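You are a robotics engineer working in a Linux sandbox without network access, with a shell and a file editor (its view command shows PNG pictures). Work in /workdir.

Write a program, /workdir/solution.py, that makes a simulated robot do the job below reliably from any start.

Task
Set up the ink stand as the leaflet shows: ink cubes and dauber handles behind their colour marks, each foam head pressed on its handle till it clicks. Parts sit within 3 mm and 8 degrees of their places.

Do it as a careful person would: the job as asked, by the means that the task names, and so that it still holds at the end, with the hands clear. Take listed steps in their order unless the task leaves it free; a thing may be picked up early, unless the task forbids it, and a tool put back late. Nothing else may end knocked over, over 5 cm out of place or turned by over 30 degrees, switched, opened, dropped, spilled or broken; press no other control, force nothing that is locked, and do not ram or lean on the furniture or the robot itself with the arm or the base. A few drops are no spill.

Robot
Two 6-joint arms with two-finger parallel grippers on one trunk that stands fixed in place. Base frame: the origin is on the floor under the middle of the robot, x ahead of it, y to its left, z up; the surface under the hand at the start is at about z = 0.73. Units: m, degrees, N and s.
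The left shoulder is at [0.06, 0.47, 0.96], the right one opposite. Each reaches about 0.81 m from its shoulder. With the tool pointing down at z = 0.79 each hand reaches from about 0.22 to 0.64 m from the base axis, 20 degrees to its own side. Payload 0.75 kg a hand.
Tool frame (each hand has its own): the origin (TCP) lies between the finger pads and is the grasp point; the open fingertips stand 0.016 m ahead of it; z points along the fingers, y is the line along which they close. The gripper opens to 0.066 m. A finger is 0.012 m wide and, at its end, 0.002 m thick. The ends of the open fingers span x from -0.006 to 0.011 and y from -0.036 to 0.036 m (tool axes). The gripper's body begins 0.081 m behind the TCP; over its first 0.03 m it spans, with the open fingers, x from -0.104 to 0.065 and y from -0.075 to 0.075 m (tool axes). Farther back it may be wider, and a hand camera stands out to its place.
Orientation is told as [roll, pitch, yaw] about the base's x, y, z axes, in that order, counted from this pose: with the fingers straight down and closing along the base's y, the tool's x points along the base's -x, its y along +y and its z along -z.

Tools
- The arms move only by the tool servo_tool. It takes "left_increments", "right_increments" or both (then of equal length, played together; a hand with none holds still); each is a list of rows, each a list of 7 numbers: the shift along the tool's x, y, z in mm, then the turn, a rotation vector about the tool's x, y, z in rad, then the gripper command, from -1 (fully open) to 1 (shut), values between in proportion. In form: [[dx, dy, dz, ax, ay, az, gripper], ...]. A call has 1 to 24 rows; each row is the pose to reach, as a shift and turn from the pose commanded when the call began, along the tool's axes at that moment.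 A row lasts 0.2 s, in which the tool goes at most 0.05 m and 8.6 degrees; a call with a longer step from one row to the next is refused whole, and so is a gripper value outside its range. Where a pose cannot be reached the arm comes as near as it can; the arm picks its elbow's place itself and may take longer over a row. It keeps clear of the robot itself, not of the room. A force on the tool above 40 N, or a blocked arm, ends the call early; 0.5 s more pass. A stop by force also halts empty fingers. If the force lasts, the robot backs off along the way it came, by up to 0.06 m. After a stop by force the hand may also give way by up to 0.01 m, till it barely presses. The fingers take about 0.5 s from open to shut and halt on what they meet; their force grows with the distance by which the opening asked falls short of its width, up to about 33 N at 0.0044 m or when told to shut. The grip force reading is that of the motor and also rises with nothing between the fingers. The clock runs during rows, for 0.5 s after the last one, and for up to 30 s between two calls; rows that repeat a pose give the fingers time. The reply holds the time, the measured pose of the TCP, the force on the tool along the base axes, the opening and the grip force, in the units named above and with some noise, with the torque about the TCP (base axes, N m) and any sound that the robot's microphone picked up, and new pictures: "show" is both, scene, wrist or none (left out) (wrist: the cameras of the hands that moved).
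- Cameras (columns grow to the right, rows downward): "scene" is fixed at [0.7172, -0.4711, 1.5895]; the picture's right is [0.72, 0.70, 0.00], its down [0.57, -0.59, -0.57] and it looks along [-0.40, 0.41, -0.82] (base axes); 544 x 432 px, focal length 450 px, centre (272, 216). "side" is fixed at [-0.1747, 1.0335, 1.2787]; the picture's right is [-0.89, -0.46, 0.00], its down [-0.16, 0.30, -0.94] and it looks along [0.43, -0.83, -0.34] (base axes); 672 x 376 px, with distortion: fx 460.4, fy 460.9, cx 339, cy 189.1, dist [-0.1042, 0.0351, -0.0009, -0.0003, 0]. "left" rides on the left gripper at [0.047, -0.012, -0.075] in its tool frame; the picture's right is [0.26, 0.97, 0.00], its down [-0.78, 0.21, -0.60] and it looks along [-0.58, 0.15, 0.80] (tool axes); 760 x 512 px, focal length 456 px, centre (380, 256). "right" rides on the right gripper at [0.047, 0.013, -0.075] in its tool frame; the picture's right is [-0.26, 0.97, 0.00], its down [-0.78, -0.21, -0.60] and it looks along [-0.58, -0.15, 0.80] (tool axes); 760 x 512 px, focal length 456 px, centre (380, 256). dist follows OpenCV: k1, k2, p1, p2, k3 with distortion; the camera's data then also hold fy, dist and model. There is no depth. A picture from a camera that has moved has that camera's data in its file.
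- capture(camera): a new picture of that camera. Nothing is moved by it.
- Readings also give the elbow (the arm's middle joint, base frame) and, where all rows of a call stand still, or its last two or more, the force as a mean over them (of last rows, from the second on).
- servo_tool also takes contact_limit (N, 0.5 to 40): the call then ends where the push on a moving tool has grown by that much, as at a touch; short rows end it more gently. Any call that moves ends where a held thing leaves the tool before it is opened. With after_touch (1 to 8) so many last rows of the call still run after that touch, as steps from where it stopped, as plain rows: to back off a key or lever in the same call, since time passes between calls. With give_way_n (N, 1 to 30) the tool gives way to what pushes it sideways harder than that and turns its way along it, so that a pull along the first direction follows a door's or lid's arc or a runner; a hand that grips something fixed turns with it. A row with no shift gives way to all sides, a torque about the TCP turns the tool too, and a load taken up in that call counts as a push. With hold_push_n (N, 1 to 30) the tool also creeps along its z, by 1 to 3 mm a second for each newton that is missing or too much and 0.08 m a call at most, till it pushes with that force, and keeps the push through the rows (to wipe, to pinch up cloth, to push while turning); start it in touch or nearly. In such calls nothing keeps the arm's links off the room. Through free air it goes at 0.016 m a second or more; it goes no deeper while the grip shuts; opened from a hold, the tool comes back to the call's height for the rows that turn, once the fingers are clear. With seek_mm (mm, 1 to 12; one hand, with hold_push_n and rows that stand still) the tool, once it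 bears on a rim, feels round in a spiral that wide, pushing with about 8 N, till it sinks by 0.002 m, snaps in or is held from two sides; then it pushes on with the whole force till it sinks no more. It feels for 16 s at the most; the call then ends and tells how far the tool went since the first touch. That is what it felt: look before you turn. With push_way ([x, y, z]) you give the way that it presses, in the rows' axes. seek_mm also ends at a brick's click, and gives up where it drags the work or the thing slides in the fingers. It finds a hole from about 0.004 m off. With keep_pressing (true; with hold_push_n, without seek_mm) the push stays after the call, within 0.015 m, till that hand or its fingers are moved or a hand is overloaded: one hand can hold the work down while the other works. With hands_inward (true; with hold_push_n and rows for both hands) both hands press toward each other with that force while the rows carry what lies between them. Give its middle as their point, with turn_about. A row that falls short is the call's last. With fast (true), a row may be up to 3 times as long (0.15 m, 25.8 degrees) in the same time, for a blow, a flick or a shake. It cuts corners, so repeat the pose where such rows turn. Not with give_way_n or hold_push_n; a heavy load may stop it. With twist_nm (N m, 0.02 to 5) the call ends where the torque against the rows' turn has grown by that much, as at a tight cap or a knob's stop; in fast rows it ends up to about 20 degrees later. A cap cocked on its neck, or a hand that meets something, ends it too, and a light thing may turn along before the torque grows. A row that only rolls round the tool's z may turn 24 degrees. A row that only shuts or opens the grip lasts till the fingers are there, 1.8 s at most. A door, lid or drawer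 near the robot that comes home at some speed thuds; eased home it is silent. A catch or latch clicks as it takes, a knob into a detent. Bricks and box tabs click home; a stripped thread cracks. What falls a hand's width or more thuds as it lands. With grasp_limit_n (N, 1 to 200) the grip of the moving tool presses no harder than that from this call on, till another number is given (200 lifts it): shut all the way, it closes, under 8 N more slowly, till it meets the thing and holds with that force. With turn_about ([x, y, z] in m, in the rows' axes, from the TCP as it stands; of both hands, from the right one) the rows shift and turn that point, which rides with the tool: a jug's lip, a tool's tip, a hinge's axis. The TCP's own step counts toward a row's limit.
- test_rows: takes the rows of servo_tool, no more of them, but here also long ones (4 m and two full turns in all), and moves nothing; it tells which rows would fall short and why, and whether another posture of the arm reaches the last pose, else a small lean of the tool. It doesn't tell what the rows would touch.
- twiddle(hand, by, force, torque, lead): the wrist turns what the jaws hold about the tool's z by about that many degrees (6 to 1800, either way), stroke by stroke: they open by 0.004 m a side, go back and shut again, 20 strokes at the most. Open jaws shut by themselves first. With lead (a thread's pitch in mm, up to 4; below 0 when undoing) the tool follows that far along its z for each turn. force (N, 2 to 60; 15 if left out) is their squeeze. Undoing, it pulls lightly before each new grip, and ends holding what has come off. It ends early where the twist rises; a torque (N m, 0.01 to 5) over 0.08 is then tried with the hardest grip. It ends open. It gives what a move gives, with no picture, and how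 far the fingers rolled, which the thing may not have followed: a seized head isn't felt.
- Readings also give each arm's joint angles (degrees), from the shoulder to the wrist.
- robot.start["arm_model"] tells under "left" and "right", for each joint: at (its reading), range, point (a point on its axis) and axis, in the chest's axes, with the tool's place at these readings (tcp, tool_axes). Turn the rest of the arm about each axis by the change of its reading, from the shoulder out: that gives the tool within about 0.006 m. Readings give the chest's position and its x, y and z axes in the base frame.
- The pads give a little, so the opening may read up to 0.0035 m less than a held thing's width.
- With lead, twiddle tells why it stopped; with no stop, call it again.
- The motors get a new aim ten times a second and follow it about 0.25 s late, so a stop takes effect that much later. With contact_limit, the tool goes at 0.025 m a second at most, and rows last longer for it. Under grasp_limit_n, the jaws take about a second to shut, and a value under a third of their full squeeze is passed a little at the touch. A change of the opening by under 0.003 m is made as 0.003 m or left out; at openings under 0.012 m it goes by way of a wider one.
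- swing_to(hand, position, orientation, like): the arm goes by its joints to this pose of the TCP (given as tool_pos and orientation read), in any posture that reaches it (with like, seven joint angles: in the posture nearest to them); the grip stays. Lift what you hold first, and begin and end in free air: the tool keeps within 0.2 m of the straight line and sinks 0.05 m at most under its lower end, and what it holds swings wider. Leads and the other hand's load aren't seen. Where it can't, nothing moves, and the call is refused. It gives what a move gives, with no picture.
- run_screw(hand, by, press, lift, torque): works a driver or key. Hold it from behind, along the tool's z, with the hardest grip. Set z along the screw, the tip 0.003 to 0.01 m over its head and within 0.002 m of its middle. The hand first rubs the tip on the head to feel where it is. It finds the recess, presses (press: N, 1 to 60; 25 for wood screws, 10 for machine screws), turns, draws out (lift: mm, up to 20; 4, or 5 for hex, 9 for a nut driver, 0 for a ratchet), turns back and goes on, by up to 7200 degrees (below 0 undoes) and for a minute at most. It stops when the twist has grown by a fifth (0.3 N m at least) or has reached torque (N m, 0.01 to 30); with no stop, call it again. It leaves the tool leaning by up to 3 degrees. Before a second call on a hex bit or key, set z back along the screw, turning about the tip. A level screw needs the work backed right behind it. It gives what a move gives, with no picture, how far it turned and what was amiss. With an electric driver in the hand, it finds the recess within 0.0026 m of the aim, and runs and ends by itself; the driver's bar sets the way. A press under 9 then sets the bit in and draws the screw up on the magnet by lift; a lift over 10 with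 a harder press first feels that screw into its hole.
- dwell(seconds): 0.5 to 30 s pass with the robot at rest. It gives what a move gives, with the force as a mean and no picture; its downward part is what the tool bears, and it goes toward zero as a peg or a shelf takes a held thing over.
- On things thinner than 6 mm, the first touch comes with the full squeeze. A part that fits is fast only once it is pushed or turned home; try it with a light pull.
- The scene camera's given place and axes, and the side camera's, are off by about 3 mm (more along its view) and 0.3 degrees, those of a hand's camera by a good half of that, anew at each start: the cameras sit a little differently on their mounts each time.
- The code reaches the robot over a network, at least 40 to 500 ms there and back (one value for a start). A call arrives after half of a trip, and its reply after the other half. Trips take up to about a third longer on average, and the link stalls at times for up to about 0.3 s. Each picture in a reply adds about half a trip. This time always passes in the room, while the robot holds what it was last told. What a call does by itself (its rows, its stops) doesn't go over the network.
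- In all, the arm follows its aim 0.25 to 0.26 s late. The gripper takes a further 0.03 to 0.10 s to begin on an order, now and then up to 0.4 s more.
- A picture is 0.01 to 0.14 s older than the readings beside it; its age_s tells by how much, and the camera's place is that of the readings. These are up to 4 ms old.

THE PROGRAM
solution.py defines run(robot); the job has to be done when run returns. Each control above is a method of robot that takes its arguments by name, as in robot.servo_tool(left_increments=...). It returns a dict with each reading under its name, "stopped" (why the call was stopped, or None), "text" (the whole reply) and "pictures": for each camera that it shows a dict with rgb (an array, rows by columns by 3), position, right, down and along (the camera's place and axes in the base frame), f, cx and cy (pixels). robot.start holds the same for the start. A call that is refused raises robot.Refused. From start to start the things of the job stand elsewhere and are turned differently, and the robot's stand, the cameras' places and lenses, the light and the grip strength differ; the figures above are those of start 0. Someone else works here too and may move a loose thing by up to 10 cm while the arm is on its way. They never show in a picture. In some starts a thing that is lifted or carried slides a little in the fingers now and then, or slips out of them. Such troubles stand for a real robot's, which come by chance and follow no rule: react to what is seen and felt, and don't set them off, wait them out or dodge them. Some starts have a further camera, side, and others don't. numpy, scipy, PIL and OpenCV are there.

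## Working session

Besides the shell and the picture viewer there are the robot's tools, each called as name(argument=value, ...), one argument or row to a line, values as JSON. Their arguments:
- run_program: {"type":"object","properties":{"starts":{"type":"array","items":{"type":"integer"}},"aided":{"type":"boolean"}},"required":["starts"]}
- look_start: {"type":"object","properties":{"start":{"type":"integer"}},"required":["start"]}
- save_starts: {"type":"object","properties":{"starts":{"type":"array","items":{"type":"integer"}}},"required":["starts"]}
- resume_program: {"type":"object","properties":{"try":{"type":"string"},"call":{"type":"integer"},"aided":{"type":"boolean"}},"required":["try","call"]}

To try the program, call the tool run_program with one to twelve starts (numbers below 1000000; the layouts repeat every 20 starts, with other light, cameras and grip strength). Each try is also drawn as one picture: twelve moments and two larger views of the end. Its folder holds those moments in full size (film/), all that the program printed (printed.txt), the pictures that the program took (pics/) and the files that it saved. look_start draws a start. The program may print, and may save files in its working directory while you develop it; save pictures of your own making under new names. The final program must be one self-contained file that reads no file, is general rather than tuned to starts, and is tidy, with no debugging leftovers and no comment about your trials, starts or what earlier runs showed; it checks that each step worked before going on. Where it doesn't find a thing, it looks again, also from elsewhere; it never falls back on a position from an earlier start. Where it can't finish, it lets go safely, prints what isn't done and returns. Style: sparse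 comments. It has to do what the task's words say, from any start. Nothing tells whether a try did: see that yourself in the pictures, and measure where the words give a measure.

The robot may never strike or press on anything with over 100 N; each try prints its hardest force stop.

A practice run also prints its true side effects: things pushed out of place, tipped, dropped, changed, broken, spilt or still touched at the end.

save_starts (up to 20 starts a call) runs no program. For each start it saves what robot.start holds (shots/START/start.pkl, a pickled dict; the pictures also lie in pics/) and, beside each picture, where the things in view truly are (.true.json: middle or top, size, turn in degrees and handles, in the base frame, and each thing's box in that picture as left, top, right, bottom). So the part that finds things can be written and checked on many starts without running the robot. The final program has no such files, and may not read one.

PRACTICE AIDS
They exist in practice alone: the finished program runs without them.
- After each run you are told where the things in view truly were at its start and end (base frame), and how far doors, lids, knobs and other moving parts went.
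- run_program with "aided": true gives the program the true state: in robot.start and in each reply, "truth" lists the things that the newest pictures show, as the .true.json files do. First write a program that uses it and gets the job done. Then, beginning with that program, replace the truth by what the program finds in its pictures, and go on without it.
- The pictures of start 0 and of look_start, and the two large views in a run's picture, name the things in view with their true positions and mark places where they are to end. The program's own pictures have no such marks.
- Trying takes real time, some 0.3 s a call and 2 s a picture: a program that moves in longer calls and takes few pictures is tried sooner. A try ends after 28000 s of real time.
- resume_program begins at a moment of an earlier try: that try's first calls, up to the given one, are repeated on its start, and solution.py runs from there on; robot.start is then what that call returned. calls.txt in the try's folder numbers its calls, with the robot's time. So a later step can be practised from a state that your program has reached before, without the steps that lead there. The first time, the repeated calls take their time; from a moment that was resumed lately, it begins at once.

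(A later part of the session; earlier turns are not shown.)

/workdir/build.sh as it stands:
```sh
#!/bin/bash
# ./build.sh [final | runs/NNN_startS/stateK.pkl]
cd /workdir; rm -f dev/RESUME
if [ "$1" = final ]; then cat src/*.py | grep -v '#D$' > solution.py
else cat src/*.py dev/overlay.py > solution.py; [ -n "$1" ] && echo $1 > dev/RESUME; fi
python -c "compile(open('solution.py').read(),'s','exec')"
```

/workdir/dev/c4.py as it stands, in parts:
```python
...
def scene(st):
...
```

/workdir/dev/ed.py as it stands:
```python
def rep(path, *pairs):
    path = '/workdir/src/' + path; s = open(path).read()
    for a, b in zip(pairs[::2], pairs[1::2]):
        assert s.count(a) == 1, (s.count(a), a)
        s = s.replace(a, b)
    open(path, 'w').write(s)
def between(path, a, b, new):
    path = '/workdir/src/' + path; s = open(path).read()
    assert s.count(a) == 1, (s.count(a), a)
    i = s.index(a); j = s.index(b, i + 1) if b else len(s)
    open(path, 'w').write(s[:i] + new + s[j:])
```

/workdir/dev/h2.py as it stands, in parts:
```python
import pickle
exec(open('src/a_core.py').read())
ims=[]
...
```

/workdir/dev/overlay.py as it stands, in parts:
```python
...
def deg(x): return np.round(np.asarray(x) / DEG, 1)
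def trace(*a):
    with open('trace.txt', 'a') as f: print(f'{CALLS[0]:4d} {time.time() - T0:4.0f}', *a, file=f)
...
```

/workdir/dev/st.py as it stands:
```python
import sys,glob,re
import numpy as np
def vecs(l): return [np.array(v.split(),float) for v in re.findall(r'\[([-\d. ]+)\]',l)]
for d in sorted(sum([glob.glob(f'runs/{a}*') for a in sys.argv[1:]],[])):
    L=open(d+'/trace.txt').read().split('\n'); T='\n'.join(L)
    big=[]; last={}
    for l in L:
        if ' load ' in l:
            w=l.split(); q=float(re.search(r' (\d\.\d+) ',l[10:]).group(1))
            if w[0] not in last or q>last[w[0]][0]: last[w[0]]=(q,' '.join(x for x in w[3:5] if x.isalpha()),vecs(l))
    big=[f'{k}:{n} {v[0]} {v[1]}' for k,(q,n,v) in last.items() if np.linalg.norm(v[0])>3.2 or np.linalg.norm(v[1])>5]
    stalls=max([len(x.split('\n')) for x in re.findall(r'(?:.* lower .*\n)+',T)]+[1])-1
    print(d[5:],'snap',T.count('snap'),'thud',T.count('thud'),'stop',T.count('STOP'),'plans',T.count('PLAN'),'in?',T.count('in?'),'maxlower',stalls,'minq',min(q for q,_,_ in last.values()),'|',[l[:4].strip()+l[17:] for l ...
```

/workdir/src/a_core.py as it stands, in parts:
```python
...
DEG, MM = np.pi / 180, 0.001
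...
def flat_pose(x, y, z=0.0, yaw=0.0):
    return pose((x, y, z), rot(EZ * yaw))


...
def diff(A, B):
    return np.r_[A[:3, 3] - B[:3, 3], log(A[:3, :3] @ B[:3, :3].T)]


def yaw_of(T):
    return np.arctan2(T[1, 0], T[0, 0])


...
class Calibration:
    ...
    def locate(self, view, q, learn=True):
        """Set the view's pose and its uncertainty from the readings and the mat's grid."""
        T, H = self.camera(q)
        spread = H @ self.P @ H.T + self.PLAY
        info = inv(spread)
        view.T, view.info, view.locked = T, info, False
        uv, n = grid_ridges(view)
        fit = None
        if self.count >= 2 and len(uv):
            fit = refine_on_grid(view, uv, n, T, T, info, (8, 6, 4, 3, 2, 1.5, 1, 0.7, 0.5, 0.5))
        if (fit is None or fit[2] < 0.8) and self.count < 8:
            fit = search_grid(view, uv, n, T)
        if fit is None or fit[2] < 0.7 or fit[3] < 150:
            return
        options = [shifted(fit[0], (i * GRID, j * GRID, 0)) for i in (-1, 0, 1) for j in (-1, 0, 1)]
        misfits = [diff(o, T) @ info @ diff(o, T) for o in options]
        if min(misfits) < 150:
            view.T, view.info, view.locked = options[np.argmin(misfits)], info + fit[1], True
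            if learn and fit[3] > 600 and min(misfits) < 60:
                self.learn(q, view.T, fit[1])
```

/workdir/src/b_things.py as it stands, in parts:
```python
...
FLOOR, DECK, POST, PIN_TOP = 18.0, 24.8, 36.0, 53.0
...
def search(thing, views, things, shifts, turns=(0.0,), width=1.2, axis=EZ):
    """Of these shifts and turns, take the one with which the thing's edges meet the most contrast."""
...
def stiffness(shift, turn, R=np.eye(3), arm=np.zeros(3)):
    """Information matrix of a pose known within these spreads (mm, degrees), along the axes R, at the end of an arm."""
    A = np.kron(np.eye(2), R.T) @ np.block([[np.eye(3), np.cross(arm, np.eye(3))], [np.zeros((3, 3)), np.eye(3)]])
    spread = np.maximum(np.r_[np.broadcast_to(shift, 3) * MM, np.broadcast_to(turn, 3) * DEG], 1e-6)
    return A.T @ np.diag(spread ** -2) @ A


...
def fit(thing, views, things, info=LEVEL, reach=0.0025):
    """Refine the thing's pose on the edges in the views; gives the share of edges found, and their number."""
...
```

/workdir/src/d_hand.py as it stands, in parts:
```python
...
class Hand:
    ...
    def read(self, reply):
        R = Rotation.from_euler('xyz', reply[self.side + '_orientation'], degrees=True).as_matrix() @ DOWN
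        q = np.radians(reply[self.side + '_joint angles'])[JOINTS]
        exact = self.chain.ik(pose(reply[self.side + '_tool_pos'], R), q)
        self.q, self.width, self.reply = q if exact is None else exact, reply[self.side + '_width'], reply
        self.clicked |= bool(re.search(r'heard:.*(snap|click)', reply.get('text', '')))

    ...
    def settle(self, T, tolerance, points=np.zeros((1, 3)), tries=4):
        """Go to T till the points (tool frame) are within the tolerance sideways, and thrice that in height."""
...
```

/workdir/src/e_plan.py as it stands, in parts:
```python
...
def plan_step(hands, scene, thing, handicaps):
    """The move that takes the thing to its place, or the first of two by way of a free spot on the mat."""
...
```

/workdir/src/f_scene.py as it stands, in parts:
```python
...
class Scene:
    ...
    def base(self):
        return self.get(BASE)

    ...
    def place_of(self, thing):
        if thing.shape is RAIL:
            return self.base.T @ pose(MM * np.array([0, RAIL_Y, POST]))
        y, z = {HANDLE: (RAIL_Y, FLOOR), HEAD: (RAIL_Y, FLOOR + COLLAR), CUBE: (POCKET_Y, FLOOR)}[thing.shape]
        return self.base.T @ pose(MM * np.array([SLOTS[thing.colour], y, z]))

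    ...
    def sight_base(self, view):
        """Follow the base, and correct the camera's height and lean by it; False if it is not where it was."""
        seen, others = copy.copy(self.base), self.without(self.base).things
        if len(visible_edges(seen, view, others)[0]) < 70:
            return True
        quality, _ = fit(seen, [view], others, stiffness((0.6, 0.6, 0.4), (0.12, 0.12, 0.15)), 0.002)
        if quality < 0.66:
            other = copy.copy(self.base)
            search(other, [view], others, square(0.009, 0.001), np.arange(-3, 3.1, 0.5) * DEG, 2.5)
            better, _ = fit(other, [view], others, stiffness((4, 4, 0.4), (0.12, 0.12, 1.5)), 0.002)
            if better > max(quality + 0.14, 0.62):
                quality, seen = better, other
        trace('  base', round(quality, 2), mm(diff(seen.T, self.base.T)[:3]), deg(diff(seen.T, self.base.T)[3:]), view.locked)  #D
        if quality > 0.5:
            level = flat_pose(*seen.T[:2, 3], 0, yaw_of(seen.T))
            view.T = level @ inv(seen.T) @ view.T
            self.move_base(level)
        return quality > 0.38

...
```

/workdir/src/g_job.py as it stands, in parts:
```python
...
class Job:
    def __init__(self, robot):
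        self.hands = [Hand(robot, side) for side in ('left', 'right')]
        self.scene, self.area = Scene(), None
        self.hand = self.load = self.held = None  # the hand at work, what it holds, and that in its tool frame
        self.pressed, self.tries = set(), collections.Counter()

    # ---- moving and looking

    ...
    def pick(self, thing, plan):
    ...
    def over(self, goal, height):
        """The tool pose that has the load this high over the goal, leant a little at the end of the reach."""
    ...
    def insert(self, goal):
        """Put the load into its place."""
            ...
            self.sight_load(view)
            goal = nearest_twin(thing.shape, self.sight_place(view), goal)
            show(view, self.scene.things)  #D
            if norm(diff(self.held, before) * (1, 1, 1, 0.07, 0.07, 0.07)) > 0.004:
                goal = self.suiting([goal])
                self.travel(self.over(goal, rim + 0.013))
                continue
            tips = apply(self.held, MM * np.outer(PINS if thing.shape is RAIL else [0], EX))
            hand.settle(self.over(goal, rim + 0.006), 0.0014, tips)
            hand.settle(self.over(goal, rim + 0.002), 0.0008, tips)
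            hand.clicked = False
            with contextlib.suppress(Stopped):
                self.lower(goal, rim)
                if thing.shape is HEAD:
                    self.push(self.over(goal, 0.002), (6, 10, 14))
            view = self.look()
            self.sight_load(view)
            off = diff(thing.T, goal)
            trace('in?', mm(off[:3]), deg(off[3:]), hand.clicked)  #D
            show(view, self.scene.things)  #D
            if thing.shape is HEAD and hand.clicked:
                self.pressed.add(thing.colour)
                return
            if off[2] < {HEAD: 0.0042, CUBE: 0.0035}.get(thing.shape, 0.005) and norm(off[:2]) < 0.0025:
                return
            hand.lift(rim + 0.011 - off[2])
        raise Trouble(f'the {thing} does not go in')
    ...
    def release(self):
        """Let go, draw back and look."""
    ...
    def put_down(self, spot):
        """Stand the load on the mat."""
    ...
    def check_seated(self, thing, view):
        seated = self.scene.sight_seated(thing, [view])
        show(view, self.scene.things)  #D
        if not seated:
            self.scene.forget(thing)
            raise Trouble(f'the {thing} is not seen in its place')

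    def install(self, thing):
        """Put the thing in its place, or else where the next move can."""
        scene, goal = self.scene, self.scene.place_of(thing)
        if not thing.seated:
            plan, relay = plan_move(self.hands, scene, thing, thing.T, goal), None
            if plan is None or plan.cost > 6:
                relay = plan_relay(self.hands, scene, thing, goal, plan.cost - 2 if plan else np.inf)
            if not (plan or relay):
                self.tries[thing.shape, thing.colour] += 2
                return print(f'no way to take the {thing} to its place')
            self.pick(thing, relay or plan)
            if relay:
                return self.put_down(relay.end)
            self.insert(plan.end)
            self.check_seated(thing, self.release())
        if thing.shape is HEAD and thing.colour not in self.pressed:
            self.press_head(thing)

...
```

```bash
cd /workdir && cat > /tmp/e.py <<'E'
exec(open('/workdir/dev/ed.py').read())
rep('a_core.py',
"view.T, view.info, view.locked = T, info, False", "view.T, view.locked, view.firm = T, False, False",
"fit[2] < 0.7 or fit[3] < 150", "fit[2] < (0.7 if fit[3] > 600 else 0.76) or fit[3] < 150",
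"""            view.T, view.info, view.locked = options[np.argmin(misfits)], info + fit[1], True
            if learn and fit[3] > 600 and min(misfits) < 60:
""","""            view.T, view.locked = options[np.argmin(misfits)], True
            view.firm = fit[3] > 600 and min(misfits) < 60
            if learn and view.firm:
""",
'''"""Set the view's pose and its uncertainty from the readings and the mat's grid."""''','''"""Set the view's pose from the readings and the mat's grid."""''',
"""        spread = H @ self.P @ H.T + self.PLAY
        info = inv(spread)
""","""        info = inv(H @ self.P @ H.T + self.PLAY)
""")
rep('f_scene.py',
'''"""Follow the base, and correct the camera's height and lean by it; False if it is not where it was."""''',
'''"""Follow the base, and correct the camera by it where the grid does not; False if it is not where it was."""''',
"stiffness((0.6, 0.6, 0.4), (0.12, 0.12, 0.15)), 0.002)","stiffness((0.6, 0.6, 0.4 if view.firm else 0.6), (0.12, 0.12, 0.15)), 0.002)",
"level = flat_pose(*seen.T[:2, 3], 0, yaw_of(seen.T))","level = flat_pose(*seen.T[:2, 3], 0, yaw_of(seen.T)) if view.firm else self.base.T",
"deg(diff(seen.T, self.base.T)[3:]), view.locked)","deg(diff(seen.T, self.base.T)[3:]), view.locked + view.firm)")
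rep('g_job.py',
"""            hand.settle(self.over(goal, rim + 0.006), 0.0014, tips)
            hand.settle(self.over(goal, rim + 0.002), 0.0008, tips)
            hand.clicked = False
            with contextlib.suppress(Stopped):
""","""            hand.clicked, place = False, inv(self.scene.base.T) @ goal
            with contextlib.suppress(Stopped):
                hand.settle(self.over(goal, rim + 0.006), 0.0014, tips)
                hand.settle(self.over(goal, rim + 0.002), 0.0008, tips)
""",
"""            off = diff(thing.T, goal)
            trace('in?'""","""            off = diff(thing.T, self.scene.base.T @ place)
            trace('in?'""",
"""        self.pressed, self.tries = set(), collections.Counter()
""","""        self.pressed, self.tries = set(), collections.Counter()
        self.handicaps = collections.defaultdict(collections.Counter)  # for hands that failed to put a part in
""")
between('g_job.py',"        scene, goal = self.scene, self.scene.place_of(thing)\n        if not thing.seated:","            self.check_seated(thing, self.release())",
'''        key = thing.shape, thing.colour
        if not thing.seated:
            plan = plan_step(self.hands, self.scene, thing, self.handicaps[key])
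            if plan is None:
                self.tries[key] += 2
                return print(f'no way to take the {thing} to its place')
            self.pick(thing, plan)
            if plan.end[2, 3] < FLOOR * MM / 2:
                return self.put_down(plan.end)
            self.handicaps[key][plan.hand] += 1.5
            self.insert(plan.end)
''')
E
python /tmp/e.py; grep -n "\.info" src/*; ./build.sh && python dev/lint.py | tail
```

```text
unused globals ['PLAYS', 'SHOWN', 'TABLE', '_init', 'shape']
unknown attrs ['Refused', '__module__', 'as_matrix', 'as_rotvec', 'exists', 'servo_tool', 'step', 'swing_to']
unused methods/attrs ['persistent_id', 'persistent_load']
long lines [415, 710, 730, 1050, 1276, 1532, 1553, 1687, 1690, 1750, 1818, 1850, 1853, 1854, 1860, 1891]
```

run_program(
  starts=[52,59,55,40,41,42,43,44,45,46,48,49],
)

```text
start 52: the program ran to its end; ended at 948 s after 529 calls; force stops 0; side effects: none; picture: runs/022_start52/film.png
truly, at the start (base frame, m): ink stand base middle [0.48, -0.12, 0.765], turned -90.0 degrees; dauber rail middle [0.345, -0.12, 0.745], turned -90.0 degrees; ink cube middle [0.329, 0.156, 0.75], turned -83.0 degrees; dauber handle middle [0.432, 0.088, 0.775], turned -90.0 degrees; ink cube middle [0.524, 0.219, 0.75], turned -83.0 degrees; dauber handle middle [0.53, 0.156, 0.775], turned -90.0 degrees; ink cube middle [0.339, 0.221, 0.75], turned -95.0 degrees; dauber handle middle [0.343, 0.089, 0.775], turned -90.0 degrees; ink cube middle [0.429, -0.398, 0.75], turned -82.0 degrees; dauber handle middle [0.521, -0.462, 0.775], turned -90.0 degrees; ink cube middle [0.531, -0.395, 0.75], turned -103.0 degrees; dauber handle middle [0.336, -0.392, 0.775], turned -90.0 degrees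; ink cube middle [0.338, -0.459, 0.75], turned -95.0 degrees; dauber handle middle [0.429, -0.459, 0.775], turned -90.0 degrees; foam head middle [0.531, 0.087, 0.751], turned -90.0 degrees; foam head middle [0.424, 0.155, 0.751], turned -90.0 degrees
truly, at the end (base frame, m): ink stand base middle [0.48, -0.12, 0.765], turned -90.0 degrees; dauber rail middle [0.516, -0.12, 0.781], turned -90.0 degrees; ink cube middle [0.456, -0.006, 0.768], turned -90.0 degrees; dauber handle middle [0.515, -0.005, 0.793], turned -100.0 degrees; ink cube middle [0.456, -0.05, 0.768], turned -90.0 degrees; dauber handle middle [0.516, -0.051, 0.793], turned -102.0 degrees; ink cube middle [0.455, -0.097, 0.768], turned -90.0 degrees; dauber handle middle [0.516, -0.097, 0.793], turned -106.0 degrees; ink cube middle [0.456, -0.142, 0.768], turned -90.0 degrees; dauber handle middle [0.516, -0.143, 0.793], turned -68.0 degrees; ink cube middle [0.456, -0.189, 0.768], turned -90.0 degrees; dauber handle middle [0.516, -0.189, 0.793], turned -82.0 degrees; ink cube middle [0.456, -0.234, 0.768], turned -90.0 degrees; dauber handle middle [0.515, -0.235, 0.793], turned -79.0 degrees; foam head middle [0.515, -0.005, 0.835], turned -76.0 degrees; foam head middle [0.516, -0.051, 0.835], turned -90.0 degrees
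The ink stand is set up.

start 59: the program ran to its end; ended at 840 s after 481 calls; force stops 0; side effects: none; picture: runs/022_start59/film.png
truly, at the start (base frame, m): ink stand base middle [0.475, -0.033, 0.765], turned -89.0 degrees; dauber rail middle [0.34, -0.035, 0.745], turned -89.0 degrees; ink cube middle [0.319, 0.24, 0.75], turned -82.0 degrees; dauber handle middle [0.424, 0.174, 0.775], turned -89.0 degrees; ink cube middle [0.514, 0.307, 0.75], turned -82.0 degrees; dauber handle middle [0.52, 0.244, 0.775], turned -89.0 degrees; ink cube middle [0.328, 0.306, 0.75], turned -94.0 degrees; dauber handle middle [0.334, 0.173, 0.775], turned -89.0 degrees; ink cube middle [0.429, -0.312, 0.75], turned -81.0 degrees; dauber handle middle [0.522, -0.374, 0.775], turned -89.0 degrees; ink cube middle [0.531, -0.307, 0.75], turned -102.0 degrees; dauber handle middle [0.335, -0.308, 0.775], turned -89.0 degrees; ink cube middle [0.339, -0.374, 0.75], turned -94.0 degrees; dauber handle middle [0.43, -0.373, 0.775], turned -89.0 degrees; foam head middle [0.541, 0.159, 0.751], turned -10.0 degrees; foam head middle [0.414, 0.241, 0.751], turned -89.0 degrees
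truly, at the end (base frame, m): ink stand base middle [0.475, -0.033, 0.765], turned -89.0 degrees; dauber rail middle [0.511, -0.033, 0.781], turned -89.0 degrees; ink cube middle [0.449, 0.081, 0.768], turned -89.0 degrees; dauber handle middle [0.51, 0.082, 0.793], turned -85.0 degrees; ink cube middle [0.45, 0.036, 0.768], turned -89.0 degrees; dauber handle middle [0.511, 0.036, 0.793], turned -126.0 degrees; ink cube middle [0.451, -0.011, 0.768], turned -89.0 degrees; dauber handle middle [0.511, -0.009, 0.793], turned -96.0 degrees; ink cube middle [0.452, -0.056, 0.768], turned -89.0 degrees; dauber handle middle [0.512, -0.056, 0.793], turned -62.0 degrees; ink cube middle [0.452, -0.102, 0.768], turned -89.0 degrees; dauber handle middle [0.512, -0.102, 0.793], turned -84.0 degrees; ink cube middle [0.453, -0.148, 0.768], turned -89.0 degrees; dauber handle middle [0.512, -0.148, 0.793], turned -75.0 degrees; foam head middle [0.51, 0.082, 0.835], turned 23.0 degrees; foam head middle [0.511, 0.036, 0.835], turned -132.0 degrees
The ink stand is set up.

start 55: the program ran to its end; ended at 897 s after 510 calls; force stops 0; side effects: none; picture: runs/022_start55/film.png
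truly, at the start (base frame, m): ink stand base middle [0.519, -0.034, 0.765], turned -89.0 degrees; dauber rail middle [0.384, -0.038, 0.745], turned -89.0 degrees; ink cube middle [0.361, 0.238, 0.75], turned -82.0 degrees; dauber handle middle [0.467, 0.172, 0.775], turned -89.0 degrees; ink cube middle [0.556, 0.306, 0.75], turned -82.0 degrees; dauber handle middle [0.562, 0.243, 0.775], turned -89.0 degrees; ink cube middle [0.37, 0.303, 0.75], turned -94.0 degrees; dauber handle middle [0.377, 0.171, 0.775], turned -89.0 degrees; ink cube middle [0.474, -0.313, 0.75], turned -81.0 degrees; dauber handle middle [0.568, -0.375, 0.775], turned -89.0 degrees; ink cube middle [0.577, -0.308, 0.75], turned -101.0 degrees; dauber handle middle [0.381, -0.31, 0.775], turned -89.0 degrees; ink cube middle [0.385, -0.376, 0.75], turned -94.0 degrees; dauber handle middle [0.475, -0.375, 0.775], turned -89.0 degrees; foam head middle [0.565, 0.173, 0.751], turned -89.0 degrees; foam head middle [0.457, 0.239, 0.751], turned -89.0 degrees
truly, at the end (base frame, m): ink stand base middle [0.519, -0.034, 0.765], turned -89.0 degrees; dauber rail middle [0.554, -0.034, 0.781], turned -89.0 degrees; ink cube middle [0.492, 0.081, 0.768], turned -89.0 degrees; dauber handle middle [0.552, 0.082, 0.793], turned -85.0 degrees; ink cube middle [0.494, 0.034, 0.768], turned -89.0 degrees; dauber handle middle [0.553, 0.036, 0.793], turned -128.0 degrees; ink cube middle [0.494, -0.013, 0.768], turned -88.0 degrees; dauber handle middle [0.555, -0.011, 0.793], turned -72.0 degrees; ink cube middle [0.496, -0.058, 0.768], turned -88.0 degrees; dauber handle middle [0.555, -0.057, 0.793], turned -80.0 degrees; ink cube middle [0.497, -0.104, 0.768], turned -89.0 degrees; dauber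 handle middle [0.556, -0.103, 0.793], turned -63.0 degrees; ink cube middle [0.497, -0.151, 0.768], turned -89.0 degrees; dauber handle middle [0.558, -0.148, 0.793], turned -63.0 degrees; foam head middle [0.552, 0.082, 0.835], turned -71.0 degrees; foam head middle [0.553, 0.036, 0.835], turned -95.0 degrees
The ink stand is set up.

start 40: the program ran to its end; ended at 849 s after 445 calls; force stops 0; side effects: none; picture: runs/022_start40/film.png
truly, at the start (base frame, m): ink stand base middle [0.48, -0.02, 0.765], turned -90.0 degrees; dauber rail middle [0.324, -0.023, 0.745], turned -114.0 degrees; ink cube middle [0.329, 0.256, 0.75], turned -83.0 degrees; dauber handle middle [0.432, 0.188, 0.775], turned -90.0 degrees; ink cube middle [0.524, 0.319, 0.75], turned -83.0 degrees; dauber handle middle [0.53, 0.256, 0.775], turned -90.0 degrees; ink cube middle [0.339, 0.321, 0.75], turned -95.0 degrees; dauber handle middle [0.343, 0.189, 0.775], turned -90.0 degrees; ink cube middle [0.429, -0.298, 0.75], turned -82.0 degrees; dauber handle middle [0.521, -0.362, 0.775], turned -90.0 degrees; ink cube middle [0.531, -0.295, 0.75], turned -103.0 degrees; dauber handle middle [0.336, -0.292, 0.775], turned -90.0 degrees; ink cube middle [0.338, -0.359, 0.75], turned -95.0 degrees; dauber handle middle [0.429, -0.359, 0.775], turned -90.0 degrees; foam head middle [0.531, 0.187, 0.751], turned -90.0 degrees; foam head middle [0.424, 0.255, 0.751], turned -90.0 degrees
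truly, at the end (base frame, m): ink stand base middle [0.48, -0.02, 0.765], turned -90.0 degrees; dauber rail middle [0.516, -0.02, 0.781], turned -90.0 degrees; ink cube middle [0.457, 0.094, 0.768], turned -90.0 degrees; dauber handle middle [0.516, 0.095, 0.793], turned -91.0 degrees; ink cube middle [0.456, 0.048, 0.768], turned -90.0 degrees; dauber handle middle [0.516, 0.049, 0.793], turned -115.0 degrees; ink cube middle [0.457, 0.002, 0.768], turned -90.0 degrees; dauber handle middle [0.517, 0.003, 0.793], turned -93.0 degrees; ink cube middle [0.457, -0.042, 0.768], turned -90.0 degrees; dauber handle middle [0.517, -0.043, 0.793], turned -64.0 degrees; ink cube middle [0.457, -0.089, 0.768], turned -90.0 degrees; dauber handle middle [0.517, -0.089, 0.793], turned -72.0 degrees; ink cube middle [0.456, -0.135, 0.768], turned -90.0 degrees; dauber handle middle [0.516, -0.136, 0.793], turned -75.0 degrees; foam head middle [0.516, 0.095, 0.835], turned -83.0 degrees; foam head middle [0.516, 0.049, 0.835], turned -108.0 degrees
The ink stand is set up.

start 41: the program ran to its end; ended at 1077 s after 560 calls; force stops 0; side effects: none; picture: runs/022_start41/film.png
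truly, at the start (base frame, m): ink stand base middle [0.58, -0.12, 0.765], turned -90.0 degrees; dauber rail middle [0.445, -0.12, 0.745], turned -90.0 degrees; ink cube middle [0.429, 0.156, 0.75], turned -83.0 degrees; dauber handle middle [0.532, 0.088, 0.775], turned -90.0 degrees; ink cube middle [0.624, 0.219, 0.75], turned -83.0 degrees; dauber handle middle [0.63, 0.156, 0.775], turned -90.0 degrees; ink cube middle [0.439, 0.221, 0.75], turned -95.0 degrees; dauber handle middle [0.443, 0.089, 0.775], turned -90.0 degrees; ink cube middle [0.529, -0.398, 0.75], turned -82.0 degrees; dauber handle middle [0.621, -0.462, 0.775], turned -90.0 degrees; ink cube middle [0.631, -0.395, 0.75], turned -103.0 degrees; dauber handle middle [0.436, -0.392, 0.775], turned -90.0 degrees; ink cube middle [0.424, -0.459, 0.75], turned -19.0 degrees; dauber handle middle [0.529, -0.459, 0.775], turned -90.0 degrees; foam head middle [0.631, 0.087, 0.751], turned -90.0 degrees; foam head middle [0.524, 0.156, 0.751], turned -90.0 degrees
truly, at the end (base frame, m): ink stand base middle [0.556, -0.121, 0.765], turned -91.0 degrees; dauber rail middle [0.591, -0.122, 0.781], turned -91.0 degrees; ink cube middle [0.534, -0.006, 0.768], turned -91.0 degrees; dauber handle middle [0.593, -0.007, 0.793], turned -101.0 degrees; ink cube middle [0.533, -0.051, 0.768], turned -91.0 degrees; dauber handle middle [0.593, -0.054, 0.793], turned -138.0 degrees; ink cube middle [0.531, -0.098, 0.768], turned 179.0 degrees; dauber handle middle [0.591, -0.099, 0.793], turned -103.0 degrees; ink cube middle [0.532, -0.143, 0.768], turned -91.0 degrees; dauber handle middle [0.59, -0.146, 0.793], turned -54.0 degrees; ink cube middle [0.531, -0.19, 0.768], turned -91.0 degrees; dauber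 handle middle [0.589, -0.192, 0.793], turned -66.0 degrees; ink cube middle [0.53, -0.236, 0.768], turned -1.0 degrees; dauber handle middle [0.59, -0.238, 0.793], turned -65.0 degrees; foam head middle [0.593, -0.007, 0.835], turned -96.0 degrees; foam head middle [0.593, -0.054, 0.835], turned -128.0 degrees
the purple cube is not where it was
The ink stand is set up.

start 42: the program ran to its end; ended at 789 s after 445 calls; force stops 0; side effects: none; picture: runs/022_start42/film.png
truly, at the start (base frame, m): ink stand base middle [0.425, -0.028, 0.765], turned -90.0 degrees; dauber rail middle [0.29, -0.028, 0.745], turned -90.0 degrees; ink cube middle [0.274, 0.248, 0.75], turned -83.0 degrees; dauber handle middle [0.378, 0.18, 0.775], turned -90.0 degrees; ink cube middle [0.47, 0.311, 0.75], turned -83.0 degrees; dauber handle middle [0.475, 0.248, 0.775], turned -90.0 degrees; ink cube middle [0.284, 0.313, 0.75], turned -95.0 degrees; dauber handle middle [0.288, 0.18, 0.775], turned -90.0 degrees; ink cube middle [0.374, -0.306, 0.75], turned -82.0 degrees; dauber handle middle [0.467, -0.37, 0.775], turned -90.0 degrees; ink cube middle [0.477, -0.303, 0.75], turned -103.0 degrees; dauber handle middle [0.281, -0.3, 0.775], turned -90.0 degrees; ink cube middle [0.283, -0.367, 0.75], turned -95.0 degrees; dauber handle middle [0.374, -0.367, 0.775], turned -90.0 degrees; foam head middle [0.476, 0.179, 0.751], turned -90.0 degrees; foam head middle [0.369, 0.247, 0.751], turned -90.0 degrees
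truly, at the end (base frame, m): ink stand base middle [0.425, -0.028, 0.765], turned -90.0 degrees; dauber rail middle [0.461, -0.029, 0.781], turned -90.0 degrees; ink cube middle [0.402, 0.088, 0.768], turned -90.0 degrees; dauber handle middle [0.461, 0.087, 0.793], turned -100.0 degrees; ink cube middle [0.402, 0.041, 0.768], turned -90.0 degrees; dauber handle middle [0.462, 0.041, 0.793], turned -99.0 degrees; ink cube middle [0.402, -0.006, 0.768], turned -90.0 degrees; dauber handle middle [0.461, -0.005, 0.793], turned -99.0 degrees; ink cube middle [0.401, -0.051, 0.768], turned -90.0 degrees; dauber handle middle [0.461, -0.052, 0.793], turned -77.0 degrees; ink cube middle [0.401, -0.097, 0.768], turned -91.0 degrees; dauber handle middle [0.461, -0.098, 0.793], turned -77.0 degrees; ink cube middle [0.401, -0.143, 0.768], turned -90.0 degrees; dauber handle middle [0.461, -0.143, 0.793], turned -63.0 degrees; foam head middle [0.461, 0.087, 0.835], turned -81.0 degrees; foam head middle [0.462, 0.041, 0.835], turned -112.0 degrees
The ink stand is set up.

start 43: the program ran to its end; ended at 1078 s after 575 calls; force stops 0; side effects: none; picture: runs/022_start43/film.png
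truly, at the start (base frame, m): ink stand base middle [0.404, -0.037, 0.765], turned 96.0 degrees; dauber rail middle [0.292, -0.034, 0.745], turned -89.0 degrees; ink cube middle [0.272, 0.242, 0.75], turned -83.0 degrees; dauber handle middle [0.377, 0.175, 0.775], turned -89.0 degrees; ink cube middle [0.467, 0.308, 0.75], turned -83.0 degrees; dauber handle middle [0.473, 0.244, 0.775], turned -89.0 degrees; ink cube middle [0.282, 0.307, 0.75], turned -95.0 degrees; dauber handle middle [0.287, 0.175, 0.775], turned -89.0 degrees; ink cube middle [0.378, -0.31, 0.75], turned -81.0 degrees; dauber handle middle [0.472, -0.373, 0.775], turned -89.0 degrees; ink cube middle [0.481, -0.307, 0.75], turned -102.0 degrees; dauber handle middle [0.285, -0.306, 0.775], turned -89.0 degrees; ink cube middle [0.288, -0.372, 0.75], turned -95.0 degrees; dauber handle middle [0.379, -0.372, 0.775], turned -89.0 degrees; foam head middle [0.475, 0.175, 0.751], turned -89.0 degrees; foam head middle [0.367, 0.243, 0.751], turned -89.0 degrees
truly, at the end (base frame, m): ink stand base middle [0.404, -0.037, 0.765], turned 96.0 degrees; dauber rail middle [0.368, -0.041, 0.781], turned -84.0 degrees; ink cube middle [0.439, -0.149, 0.768], turned -84.0 degrees; dauber handle middle [0.379, -0.155, 0.793], turned -81.0 degrees; ink cube middle [0.434, -0.104, 0.768], turned -84.0 degrees; dauber handle middle [0.375, -0.11, 0.793], turned -123.0 degrees; ink cube middle [0.43, -0.058, 0.768], turned -84.0 degrees; dauber handle middle [0.37, -0.063, 0.793], turned -94.0 degrees; ink cube middle [0.426, -0.011, 0.768], turned -84.0 degrees; dauber handle middle [0.366, -0.018, 0.793], turned -72.0 degrees; ink cube middle [0.422, 0.033, 0.768], turned -85.0 degrees; dauber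 handle middle [0.361, 0.028, 0.793], turned -74.0 degrees; ink cube middle [0.417, 0.079, 0.768], turned -85.0 degrees; dauber handle middle [0.357, 0.073, 0.793], turned -47.0 degrees; foam head middle [0.379, -0.155, 0.835], turned -56.0 degrees; foam head middle [0.375, -0.11, 0.835], turned -91.0 degrees
The ink stand is set up.

start 44: the program ran to its end; ended at 955 s after 526 calls; force stops 0; side effects: none; picture: runs/022_start44/film.png
truly, at the start (base frame, m): ink stand base middle [0.524, -0.127, 0.765], turned -89.0 degrees; dauber rail middle [0.389, -0.129, 0.745], turned -89.0 degrees; ink cube middle [0.375, 0.139, 0.75], turned -23.0 degrees; dauber handle middle [0.473, 0.081, 0.775], turned -89.0 degrees; ink cube middle [0.563, 0.213, 0.75], turned -83.0 degrees; dauber handle middle [0.569, 0.15, 0.775], turned -89.0 degrees; ink cube middle [0.378, 0.212, 0.75], turned -95.0 degrees; dauber handle middle [0.383, 0.08, 0.775], turned -89.0 degrees; ink cube middle [0.477, -0.405, 0.75], turned -81.0 degrees; dauber handle middle [0.57, -0.468, 0.775], turned -89.0 degrees; ink cube middle [0.579, -0.401, 0.75], turned -102.0 degrees; dauber handle middle [0.383, -0.401, 0.775], turned -89.0 degrees; ink cube middle [0.387, -0.468, 0.75], turned -94.0 degrees; dauber handle middle [0.477, -0.467, 0.775], turned -89.0 degrees; foam head middle [0.587, 0.09, 0.751], turned -61.0 degrees; foam head middle [0.464, 0.148, 0.751], turned -89.0 degrees
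truly, at the end (base frame, m): ink stand base middle [0.524, -0.127, 0.765], turned -89.0 degrees; dauber rail middle [0.56, -0.126, 0.781], turned -89.0 degrees; ink cube middle [0.499, -0.012, 0.768], turned 1.0 degrees; dauber handle middle [0.558, -0.011, 0.793], turned -97.0 degrees; ink cube middle [0.499, -0.057, 0.768], turned -89.0 degrees; dauber handle middle [0.559, -0.057, 0.793], turned -80.0 degrees; ink cube middle [0.5, -0.104, 0.768], turned -89.0 degrees; dauber handle middle [0.559, -0.103, 0.793], turned -99.0 degrees; ink cube middle [0.501, -0.149, 0.768], turned -89.0 degrees; dauber handle middle [0.561, -0.149, 0.793], turned -69.0 degrees; ink cube middle [0.5, -0.196, 0.768], turned -89.0 degrees; dauber handle middle [0.561, -0.195, 0.793], turned -72.0 degrees; ink cube middle [0.502, -0.242, 0.768], turned -89.0 degrees; dauber handle middle [0.563, -0.241, 0.793], turned -81.0 degrees; foam head middle [0.558, -0.011, 0.835], turned -77.0 degrees; foam head middle [0.559, -0.057, 0.835], turned -114.0 degrees
The ink stand is set up.

start 45: the program ran to its end; ended at 897 s after 513 calls; force stops 0; side effects: none; picture: runs/022_start45/film.png
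truly, at the start (base frame, m): ink stand base middle [0.531, -0.019, 0.765], turned -90.0 degrees; dauber rail middle [0.396, -0.019, 0.745], turned -90.0 degrees; ink cube middle [0.38, 0.257, 0.75], turned -83.0 degrees; dauber handle middle [0.484, 0.189, 0.775], turned -90.0 degrees; ink cube middle [0.576, 0.32, 0.75], turned -83.0 degrees; dauber handle middle [0.581, 0.257, 0.775], turned -90.0 degrees; ink cube middle [0.391, 0.323, 0.75], turned -96.0 degrees; dauber handle middle [0.394, 0.19, 0.775], turned -90.0 degrees; ink cube middle [0.48, -0.296, 0.75], turned -82.0 degrees; dauber handle middle [0.572, -0.361, 0.775], turned -90.0 degrees; ink cube middle [0.582, -0.294, 0.75], turned -103.0 degrees; dauber handle middle [0.387, -0.291, 0.775], turned -90.0 degrees; ink cube middle [0.389, -0.357, 0.75], turned -95.0 degrees; dauber handle middle [0.48, -0.358, 0.775], turned -90.0 degrees; foam head middle [0.583, 0.188, 0.751], turned -90.0 degrees; foam head middle [0.463, 0.24, 0.751], turned -168.0 degrees
truly, at the end (base frame, m): ink stand base middle [0.511, -0.024, 0.765], turned -93.0 degrees; dauber rail middle [0.546, -0.026, 0.781], turned -93.0 degrees; ink cube middle [0.493, 0.092, 0.768], turned -94.0 degrees; dauber handle middle [0.552, 0.089, 0.793], turned -97.0 degrees; ink cube middle [0.491, 0.046, 0.768], turned -94.0 degrees; dauber handle middle [0.55, 0.043, 0.793], turned -76.0 degrees; ink cube middle [0.488, 0.0, 0.768], turned -93.0 degrees; dauber handle middle [0.547, -0.003, 0.793], turned -78.0 degrees; ink cube middle [0.485, -0.046, 0.768], turned -93.0 degrees; dauber handle middle [0.545, -0.048, 0.793], turned -63.0 degrees; ink cube middle [0.484, -0.091, 0.768], turned -93.0 degrees; dauber handle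 middle [0.543, -0.095, 0.793], turned -82.0 degrees; ink cube middle [0.48, -0.138, 0.768], turned -93.0 degrees; dauber handle middle [0.54, -0.141, 0.793], turned -83.0 degrees; foam head middle [0.552, 0.089, 0.835], turned -89.0 degrees; foam head middle [0.55, 0.043, 0.835], turned -178.0 degrees
The ink stand is set up.

start 46: the program ran to its end; ended at 866 s after 445 calls; force stops 0; side effects: none; picture: runs/022_start46/film.png
truly, at the start (base frame, m): ink stand base middle [0.48, -0.02, 0.765], turned -90.0 degrees; dauber rail middle [0.345, -0.02, 0.745], turned -90.0 degrees; ink cube middle [0.329, 0.256, 0.75], turned -83.0 degrees; dauber handle middle [0.432, 0.188, 0.775], turned -90.0 degrees; ink cube middle [0.524, 0.319, 0.75], turned -83.0 degrees; dauber handle middle [0.53, 0.256, 0.775], turned -90.0 degrees; ink cube middle [0.339, 0.321, 0.75], turned -95.0 degrees; dauber handle middle [0.343, 0.189, 0.775], turned -90.0 degrees; ink cube middle [0.429, -0.298, 0.75], turned -82.0 degrees; dauber handle middle [0.521, -0.362, 0.775], turned -90.0 degrees; ink cube middle [0.531, -0.295, 0.75], turned -103.0 degrees; dauber handle middle [0.336, -0.292, 0.775], turned -90.0 degrees; ink cube middle [0.338, -0.359, 0.75], turned -95.0 degrees; dauber handle middle [0.429, -0.359, 0.775], turned -90.0 degrees; foam head middle [0.531, 0.187, 0.751], turned -90.0 degrees; foam head middle [0.424, 0.255, 0.751], turned -90.0 degrees
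truly, at the end (base frame, m): ink stand base middle [0.48, -0.02, 0.765], turned -90.0 degrees; dauber rail middle [0.516, -0.02, 0.781], turned -90.0 degrees; ink cube middle [0.456, 0.095, 0.768], turned -90.0 degrees; dauber handle middle [0.516, 0.096, 0.793], turned -89.0 degrees; ink cube middle [0.456, 0.049, 0.768], turned -90.0 degrees; dauber handle middle [0.516, 0.05, 0.793], turned -121.0 degrees; ink cube middle [0.457, 0.003, 0.768], turned -90.0 degrees; dauber handle middle [0.517, 0.003, 0.793], turned -100.0 degrees; ink cube middle [0.457, -0.042, 0.768], turned -90.0 degrees; dauber handle middle [0.516, -0.043, 0.793], turned -71.0 degrees; ink cube middle [0.457, -0.088, 0.768], turned -90.0 degrees; ink cube middle [0.457, -0.134, 0.768], turned -90.0 degrees; dauber handle middle [0.516, -0.135, 0.793], turned -71.0 degrees; foam head middle [0.516, 0.096, 0.835], turned -65.0 degrees; foam head middle [0.516, 0.05, 0.835], turned -127.0 degrees; foam head middle [0.517, 0.003, 0.835], turned -102.0 degrees
The ink stand is set up.

start 48: the program ran to its end; ended at 881 s after 495 calls; force stops 0; side effects: none; picture: runs/022_start48/film.png
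truly, at the start (base frame, m): ink stand base middle [0.53, -0.02, 0.765], turned -90.0 degrees; dauber rail middle [0.395, -0.02, 0.745], turned -90.0 degrees; ink cube middle [0.379, 0.256, 0.75], turned -83.0 degrees; dauber handle middle [0.482, 0.188, 0.775], turned -90.0 degrees; ink cube middle [0.574, 0.319, 0.75], turned -83.0 degrees; dauber handle middle [0.58, 0.256, 0.775], turned -90.0 degrees; ink cube middle [0.389, 0.321, 0.75], turned -95.0 degrees; dauber handle middle [0.393, 0.189, 0.775], turned -90.0 degrees; ink cube middle [0.479, -0.298, 0.75], turned -82.0 degrees; dauber handle middle [0.571, -0.362, 0.775], turned -90.0 degrees; ink cube middle [0.581, -0.295, 0.75], turned -103.0 degrees; dauber handle middle [0.386, -0.292, 0.775], turned -90.0 degrees; ink cube middle [0.388, -0.359, 0.75], turned -95.0 degrees; dauber handle middle [0.479, -0.359, 0.775], turned -90.0 degrees; foam head middle [0.581, 0.187, 0.751], turned -90.0 degrees; foam head middle [0.474, 0.255, 0.751], turned -90.0 degrees
truly, at the end (base frame, m): ink stand base middle [0.492, -0.023, 0.765], turned -93.0 degrees; dauber rail middle [0.527, -0.024, 0.781], turned -93.0 degrees; ink cube middle [0.474, 0.093, 0.768], turned -93.0 degrees; dauber handle middle [0.533, 0.09, 0.793], turned -77.0 degrees; ink cube middle [0.472, 0.047, 0.768], turned -93.0 degrees; dauber handle middle [0.531, 0.044, 0.793], turned -115.0 degrees; ink cube middle [0.47, 0.001, 0.768], turned -93.0 degrees; dauber handle middle [0.528, -0.001, 0.793], turned -103.0 degrees; ink cube middle [0.467, -0.044, 0.768], turned -93.0 degrees; dauber handle middle [0.525, -0.048, 0.793], turned -67.0 degrees; ink cube middle [0.465, -0.09, 0.768], turned -93.0 degrees; dauber handle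 middle [0.524, -0.094, 0.793], turned -76.0 degrees; ink cube middle [0.462, -0.136, 0.768], turned -93.0 degrees; dauber handle middle [0.521, -0.14, 0.793], turned -68.0 degrees; foam head middle [0.533, 0.09, 0.835], turned -116.0 degrees; foam head middle [0.531, 0.044, 0.835], turned -106.0 degrees
the red head is not where it was
The ink stand is set up.

start 49: the program ran to its end; ended at 838 s after 459 calls; force stops 0; side effects: none; picture: runs/022_start49/film.png
truly, at the start (base frame, m): ink stand base middle [0.424, -0.076, 0.765], turned -90.0 degrees; dauber rail middle [0.289, -0.076, 0.745], turned -90.0 degrees; ink cube middle [0.274, 0.2, 0.75], turned -83.0 degrees; dauber handle middle [0.377, 0.132, 0.775], turned -90.0 degrees; ink cube middle [0.469, 0.263, 0.75], turned -83.0 degrees; dauber handle middle [0.485, 0.188, 0.775], turned 50.0 degrees; ink cube middle [0.284, 0.265, 0.75], turned -96.0 degrees; dauber handle middle [0.287, 0.132, 0.775], turned -90.0 degrees; ink cube middle [0.373, -0.354, 0.75], turned -82.0 degrees; dauber handle middle [0.465, -0.418, 0.775], turned -90.0 degrees; ink cube middle [0.476, -0.352, 0.75], turned -103.0 degrees; dauber handle middle [0.28, -0.348, 0.775], turned -90.0 degrees; ink cube middle [0.282, -0.415, 0.75], turned -95.0 degrees; dauber handle middle [0.373, -0.415, 0.775], turned -90.0 degrees; foam head middle [0.476, 0.13, 0.751], turned -90.0 degrees; foam head middle [0.369, 0.199, 0.751], turned -90.0 degrees
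truly, at the end (base frame, m): ink stand base middle [0.425, -0.076, 0.765], turned -90.0 degrees; dauber rail middle [0.46, -0.076, 0.781], turned -90.0 degrees; ink cube middle [0.401, 0.038, 0.768], turned -90.0 degrees; dauber handle middle [0.46, 0.039, 0.793], turned -102.0 degrees; ink cube middle [0.401, -0.008, 0.768], turned -90.0 degrees; dauber handle middle [0.46, -0.007, 0.793], turned 21.0 degrees; ink cube middle [0.401, -0.053, 0.768], turned -90.0 degrees; dauber handle middle [0.461, -0.053, 0.793], turned -101.0 degrees; ink cube middle [0.4, -0.099, 0.768], turned -90.0 degrees; dauber handle middle [0.461, -0.099, 0.793], turned -80.0 degrees; ink cube middle [0.4, -0.145, 0.768], turned -90.0 degrees; dauber handle middle [0.461, -0.145, 0.793], turned -81.0 degrees; ink cube middle [0.4, -0.191, 0.768], turned -90.0 degrees; dauber handle middle [0.461, -0.191, 0.793], turned -77.0 degrees; foam head middle [0.46, 0.039, 0.835], turned -83.0 degrees; foam head middle [0.46, -0.007, 0.835], turned -111.0 degrees
The ink stand is set up.
```

```bash
cd /workdir && python dev/st.py 022 | cut -c1-330
```

```text
022_start40 snap 6 thud 0 stop 0 plans 19 in? 19 maxlower 5 minq 0.7 | [] []
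022_start41 snap 6 thud 0 stop 0 plans 26 in? 19 maxlower 7 minq 0.62 | ['480 the purple cube is not where it was'] []
022_start42 snap 6 thud 0 stop 0 plans 19 in? 19 maxlower 5 minq 0.66 | [] []
022_start43 snap 6 thud 0 stop 0 plans 27 in? 19 maxlower 6 minq 0.57 | [] []
022_start44 snap 6 thud 0 stop 0 plans 24 in? 19 maxlower 5 minq 0.67 | [] ['428:green cube [0.8 0.2 3.6] [-0.1  2.3  0.5]', '468:purple cube [0.8 0.3 3.3] [-0.3  2.5  0.5]']
022_start45 snap 6 thud 0 stop 0 plans 23 in? 20 maxlower 5 minq 0.62 | [] []
022_start46 snap 6 thud 0 stop 0 plans 19 in? 19 maxlower 6 minq 0.7 | [] ['70:red handle [ 3.4  0.3 -1.1] [-0.3  3.1  0.1]']
022_start48 snap 6 thud 0 stop 0 plans 21 in? 19 maxlower 5 minq 0.66 | ['206 the red head is not where it was'] []
022_start49 snap 6 thud 0 stop 0 plans 20 in? 19 maxlower 6 minq 0.71 | [] []
022_start52 snap 6 thud 0 stop 0 plans 24 in? 19 maxlower 6 minq 0.65 | [] []
022_start55 snap 6 thud 0 stop 0 plans 22 in? 21 maxlower 5 minq 0.58 | [] ['230:orange head [2.2 0.1 3. ] [-0.1  0.1  0.1]']
022_start59 snap 6 thud 0 stop 0 plans 20 in? 19 maxlower 5 minq 0.64 | [] []
```

```bash
cd /workdir && cat > dev/sl.py <<'E'
import sys,glob,re
import numpy as np
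def vecs(l): return [np.array(v.split(),float) for v in re.findall(r'\[([-\d. ]+)\]',l)]
for d in sorted(sum([glob.glob(f'runs/{a}*') for a in sys.argv[1:]],[])):
    L=open(d+'/trace.txt').read().split('\n'); last={}; first=None; fs=[]
    for l in L:
        if ' shut ' in l: first=True
        if ' load ' in l:
            w=l.split(); q=float(re.search(r' (\d\.\d+) ',l[10:]).group(1))
            if first: fs.append(w[0]); first=False
            if w[0] not in last or q>last[w[0]][0]: last[w[0]]=(q,' '.join(x for x in w[3:5] if x.isalpha()),vecs(l))
    print(d[5:],' '.join('%d'%round(np.linalg.norm(last[k][2][0])) for k in fs),'|',' '.join('%d'%round(np.linalg.norm(last[k][2][1])) for k in fs))
E
python dev/sl.py 019 020 021 022
```

```text
019_start21 1 1 1 1 0 1 1 1 1 1 1 1 1 1 1 1 1 0 1 1 1 1 1 1 1 1 | 0 1 1 1 1 1 0 0 2 1 2 0 2 2 2 2 2 1 0 1 1 1 1 0 1 1
019_start23 0 1 1 0 1 0 1 1 0 1 1 0 1 0 1 0 1 0 0 0 0 1 1 1 | 0 0 1 0 0 0 1 1 1 2 3 2 2 1 1 1 1 1 1 1 1 1 1 1
019_start26 0 2 1 2 1 0 0 1 0 0 1 1 1 0 1 1 0 0 0 | 0 1 1 2 1 1 1 2 1 1 2 3 3 1 1 1 1 1 1
019_start27 1 | 0
020_start20 1 1 1 1 1 1 1 1 0 0 1 1 1 1 1 1 1 1 1 | 0 1 1 0 1 1 1 2 0 1 1 2 3 1 1 1 1 0 1
020_start22 1 0 1 1 1 0 1 1 1 0 1 1 1 0 0 1 1 1 1 | 0 0 0 1 2 0 1 0 0 1 2 3 3 1 1 1 1 1 1
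020_start24 0 1 1 0 0 1 1 1 0 0 1 1 1 0 1 0 1 1 1 1 0 0 1 3 | 0 0 1 0 0 1 0 0 2 0 2 3 3 1 1 2 1 1 1 1 1 1 1 1
020_start25 1 1 1 1 1 1 0 1 1 2 1 0 1 0 1 1 1 0 0 | 0 1 1 0 1 1 1 2 2 3 3 2 3 1 1 1 1 1 1
020_start28 0 1 1 0 0 1 1 1 1 1 1 0 0 1 1 1 0 0 0 1 | 0 1 0 0 0 1 1 1 1 1 1 1 2 1 1 0 1 1 1 0
020_start29 1 2 1 1 1 1 0 1 0 0 1 1 1 0 1 1 1 1 1 | 0 1 0 1 1 0 0 0 0 1 3 2 3 1 1 1 1 1 1
020_start30 0 1 1 1 1 1 1 0 1 0 1 1 1 0 1 0 1 1 1 0 | 0 1 1 1 0 1 1 2 2 1 2 2 3 1 0 1 1 1 1 1
020_start47 1 2 1 0 1 1 0 1 3 0 1 2 1 1 2 4 1 1 1 1 | 1 1 1 1 1 0 1 2 4 0 2 1 2 1 0 2 0 1 1 1
021_start31 0 1 2 1 0 0 0 1 1 1 0 1 1 1 0 0 0 0 1 | 0 1 1 0 0 0 0 2 2 1 1 2 3 1 1 1 1 1 1
021_start32 0 1 1 1 1 0 0 1 1 0 1 1 1 0 1 2 1 0 1 1 1 0 1 1 1 0 0 1 | 0 1 1 0 1 0 0 1 1 0 2 3 3 0 0 0 0 1 1 1 0 1 0 0 0 0 0 0
021_start33 1 1 1 1 1 1 1 1 1 1 1 1 1 1 0 1 1 1 0 | 0 1 1 0 1 1 1 3 0 1 2 3 3 1 1 1 1 1 1
021_start34 0 1 1 1 1 1 0 1 1 1 1 1 1 0 0 1 1 1 0 | 0 1 1 0 0 1 0 3 1 1 2 2 3 1 1 1 1 1 1
021_start35 1 1 1 1 1 0 0 1 1 1 1 1 1 0 2 0 0 0 0 0 0 | 1 1 0 0 1 1 0 0 1 1 1 2 2 1 1 1 1 1 1 0 1
021_start36 0 1 0 1 2 1 0 1 0 1 0 1 2 1 1 1 1 0 0 | 0 1 0 0 1 0 1 3 2 1 2 2 3 1 1 1 1 1 1
021_start37 0 1 2 0 2 1 1 0 1 0 1 1 1 1 2 1 1 1 1 | 0 1 1 0 0 0 1 0 1 1 2 2 3 1 1 1 1 1 1
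021_start38 0 1 3 1 1 1 1 1 0 1 1 1 1 0 1 0 0 1 0 | 0 1 2 1 1 0 1 3 2 2 3 3 3 1 1 1 1 1 1
021_start39 1 0 1 1 0 0 1 1 2 1 2 1 1 1 2 1 1 1 1 | 1 0 1 1 0 0 1 2 1 1 0 3 3 1 1 0 1 1 1
022_start40 1 1 1 1 1 0 1 0 1 0 0 1 1 0 1 1 3 1 0 | 0 1 1 0 1 0 1 0 1 1 1 2 3 1 1 1 1 1 1
022_start41 1 1 2 1 1 0 0 1 1 1 1 1 1 1 1 2 1 1 2 1 1 2 1 1 | 0 1 2 1 1 0 1 1 1 3 3 2 2 3 1 1 0 1 5 1 0 0 1 1
022_start42 0 2 1 1 1 1 1 1 1 0 1 1 1 1 0 1 1 1 1 | 1 2 0 1 1 1 1 3 2 1 2 3 3 1 1 1 1 1 1
022_start43 0 0 1 1 1 0 2 1 0 2 1 1 0 1 1 1 1 1 0 0 0 0 0 0 0 1 0 | 0 0 1 1 1 0 1 0 0 1 2 2 2 2 2 0 1 1 1 1 0 1 1 1 0 1 0
022_start44 0 1 1 1 1 1 1 1 1 1 1 1 0 1 1 1 1 0 0 4 0 3 1 0 | 1 1 0 1 1 1 1 0 1 0 0 3 2 3 2 2 0 0 0 2 1 3 1 1
022_start45 0 0 1 1 1 1 1 1 1 1 0 0 1 1 3 0 1 0 1 1 0 1 | 0 1 0 1 0 1 1 0 2 2 0 2 2 3 1 1 1 1 1 1 1 0
022_start46 1 1 1 2 2 1 1 0 1 0 1 0 1 1 1 1 0 0 0 | 0 1 1 1 1 0 1 1 1 0 2 2 3 1 1 1 1 1 1
022_start48 1 2 1 2 0 1 0 1 0 1 0 1 1 0 1 3 0 0 0 | 0 3 1 0 0 1 0 2 1 1 2 2 2 1 1 2 1 1 1
022_start49 0 0 2 1 1 1 0 1 1 1 1 1 1 1 1 0 1 1 1 0 | 0 1 2 0 1 1 1 0 1 2 3 3 3 1 1 1 1 1 1 1
022_start52 0 1 1 1 0 0 1 0 1 1 0 0 1 0 1 1 1 1 1 0 0 0 1 1 | 0 1 1 1 0 0 1 0 1 0 0 2 2 2 1 2 1 0 0 1 1 1 1 1
022_start55 1 1 1 1 1 1 1 2 1 4 1 1 2 1 2 0 1 1 1 1 0 0 | 0 1 0 1 1 0 1 1 1 0 0 1 2 2 2 1 0 1 1 1 1 0
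022_start59 1 1 1 1 1 1 1 0 1 0 1 1 1 1 1 0 1 1 1 1 | 0 2 1 1 0 1 0 1 1 0 1 1 3 1 1 1 0 1 1 1
```

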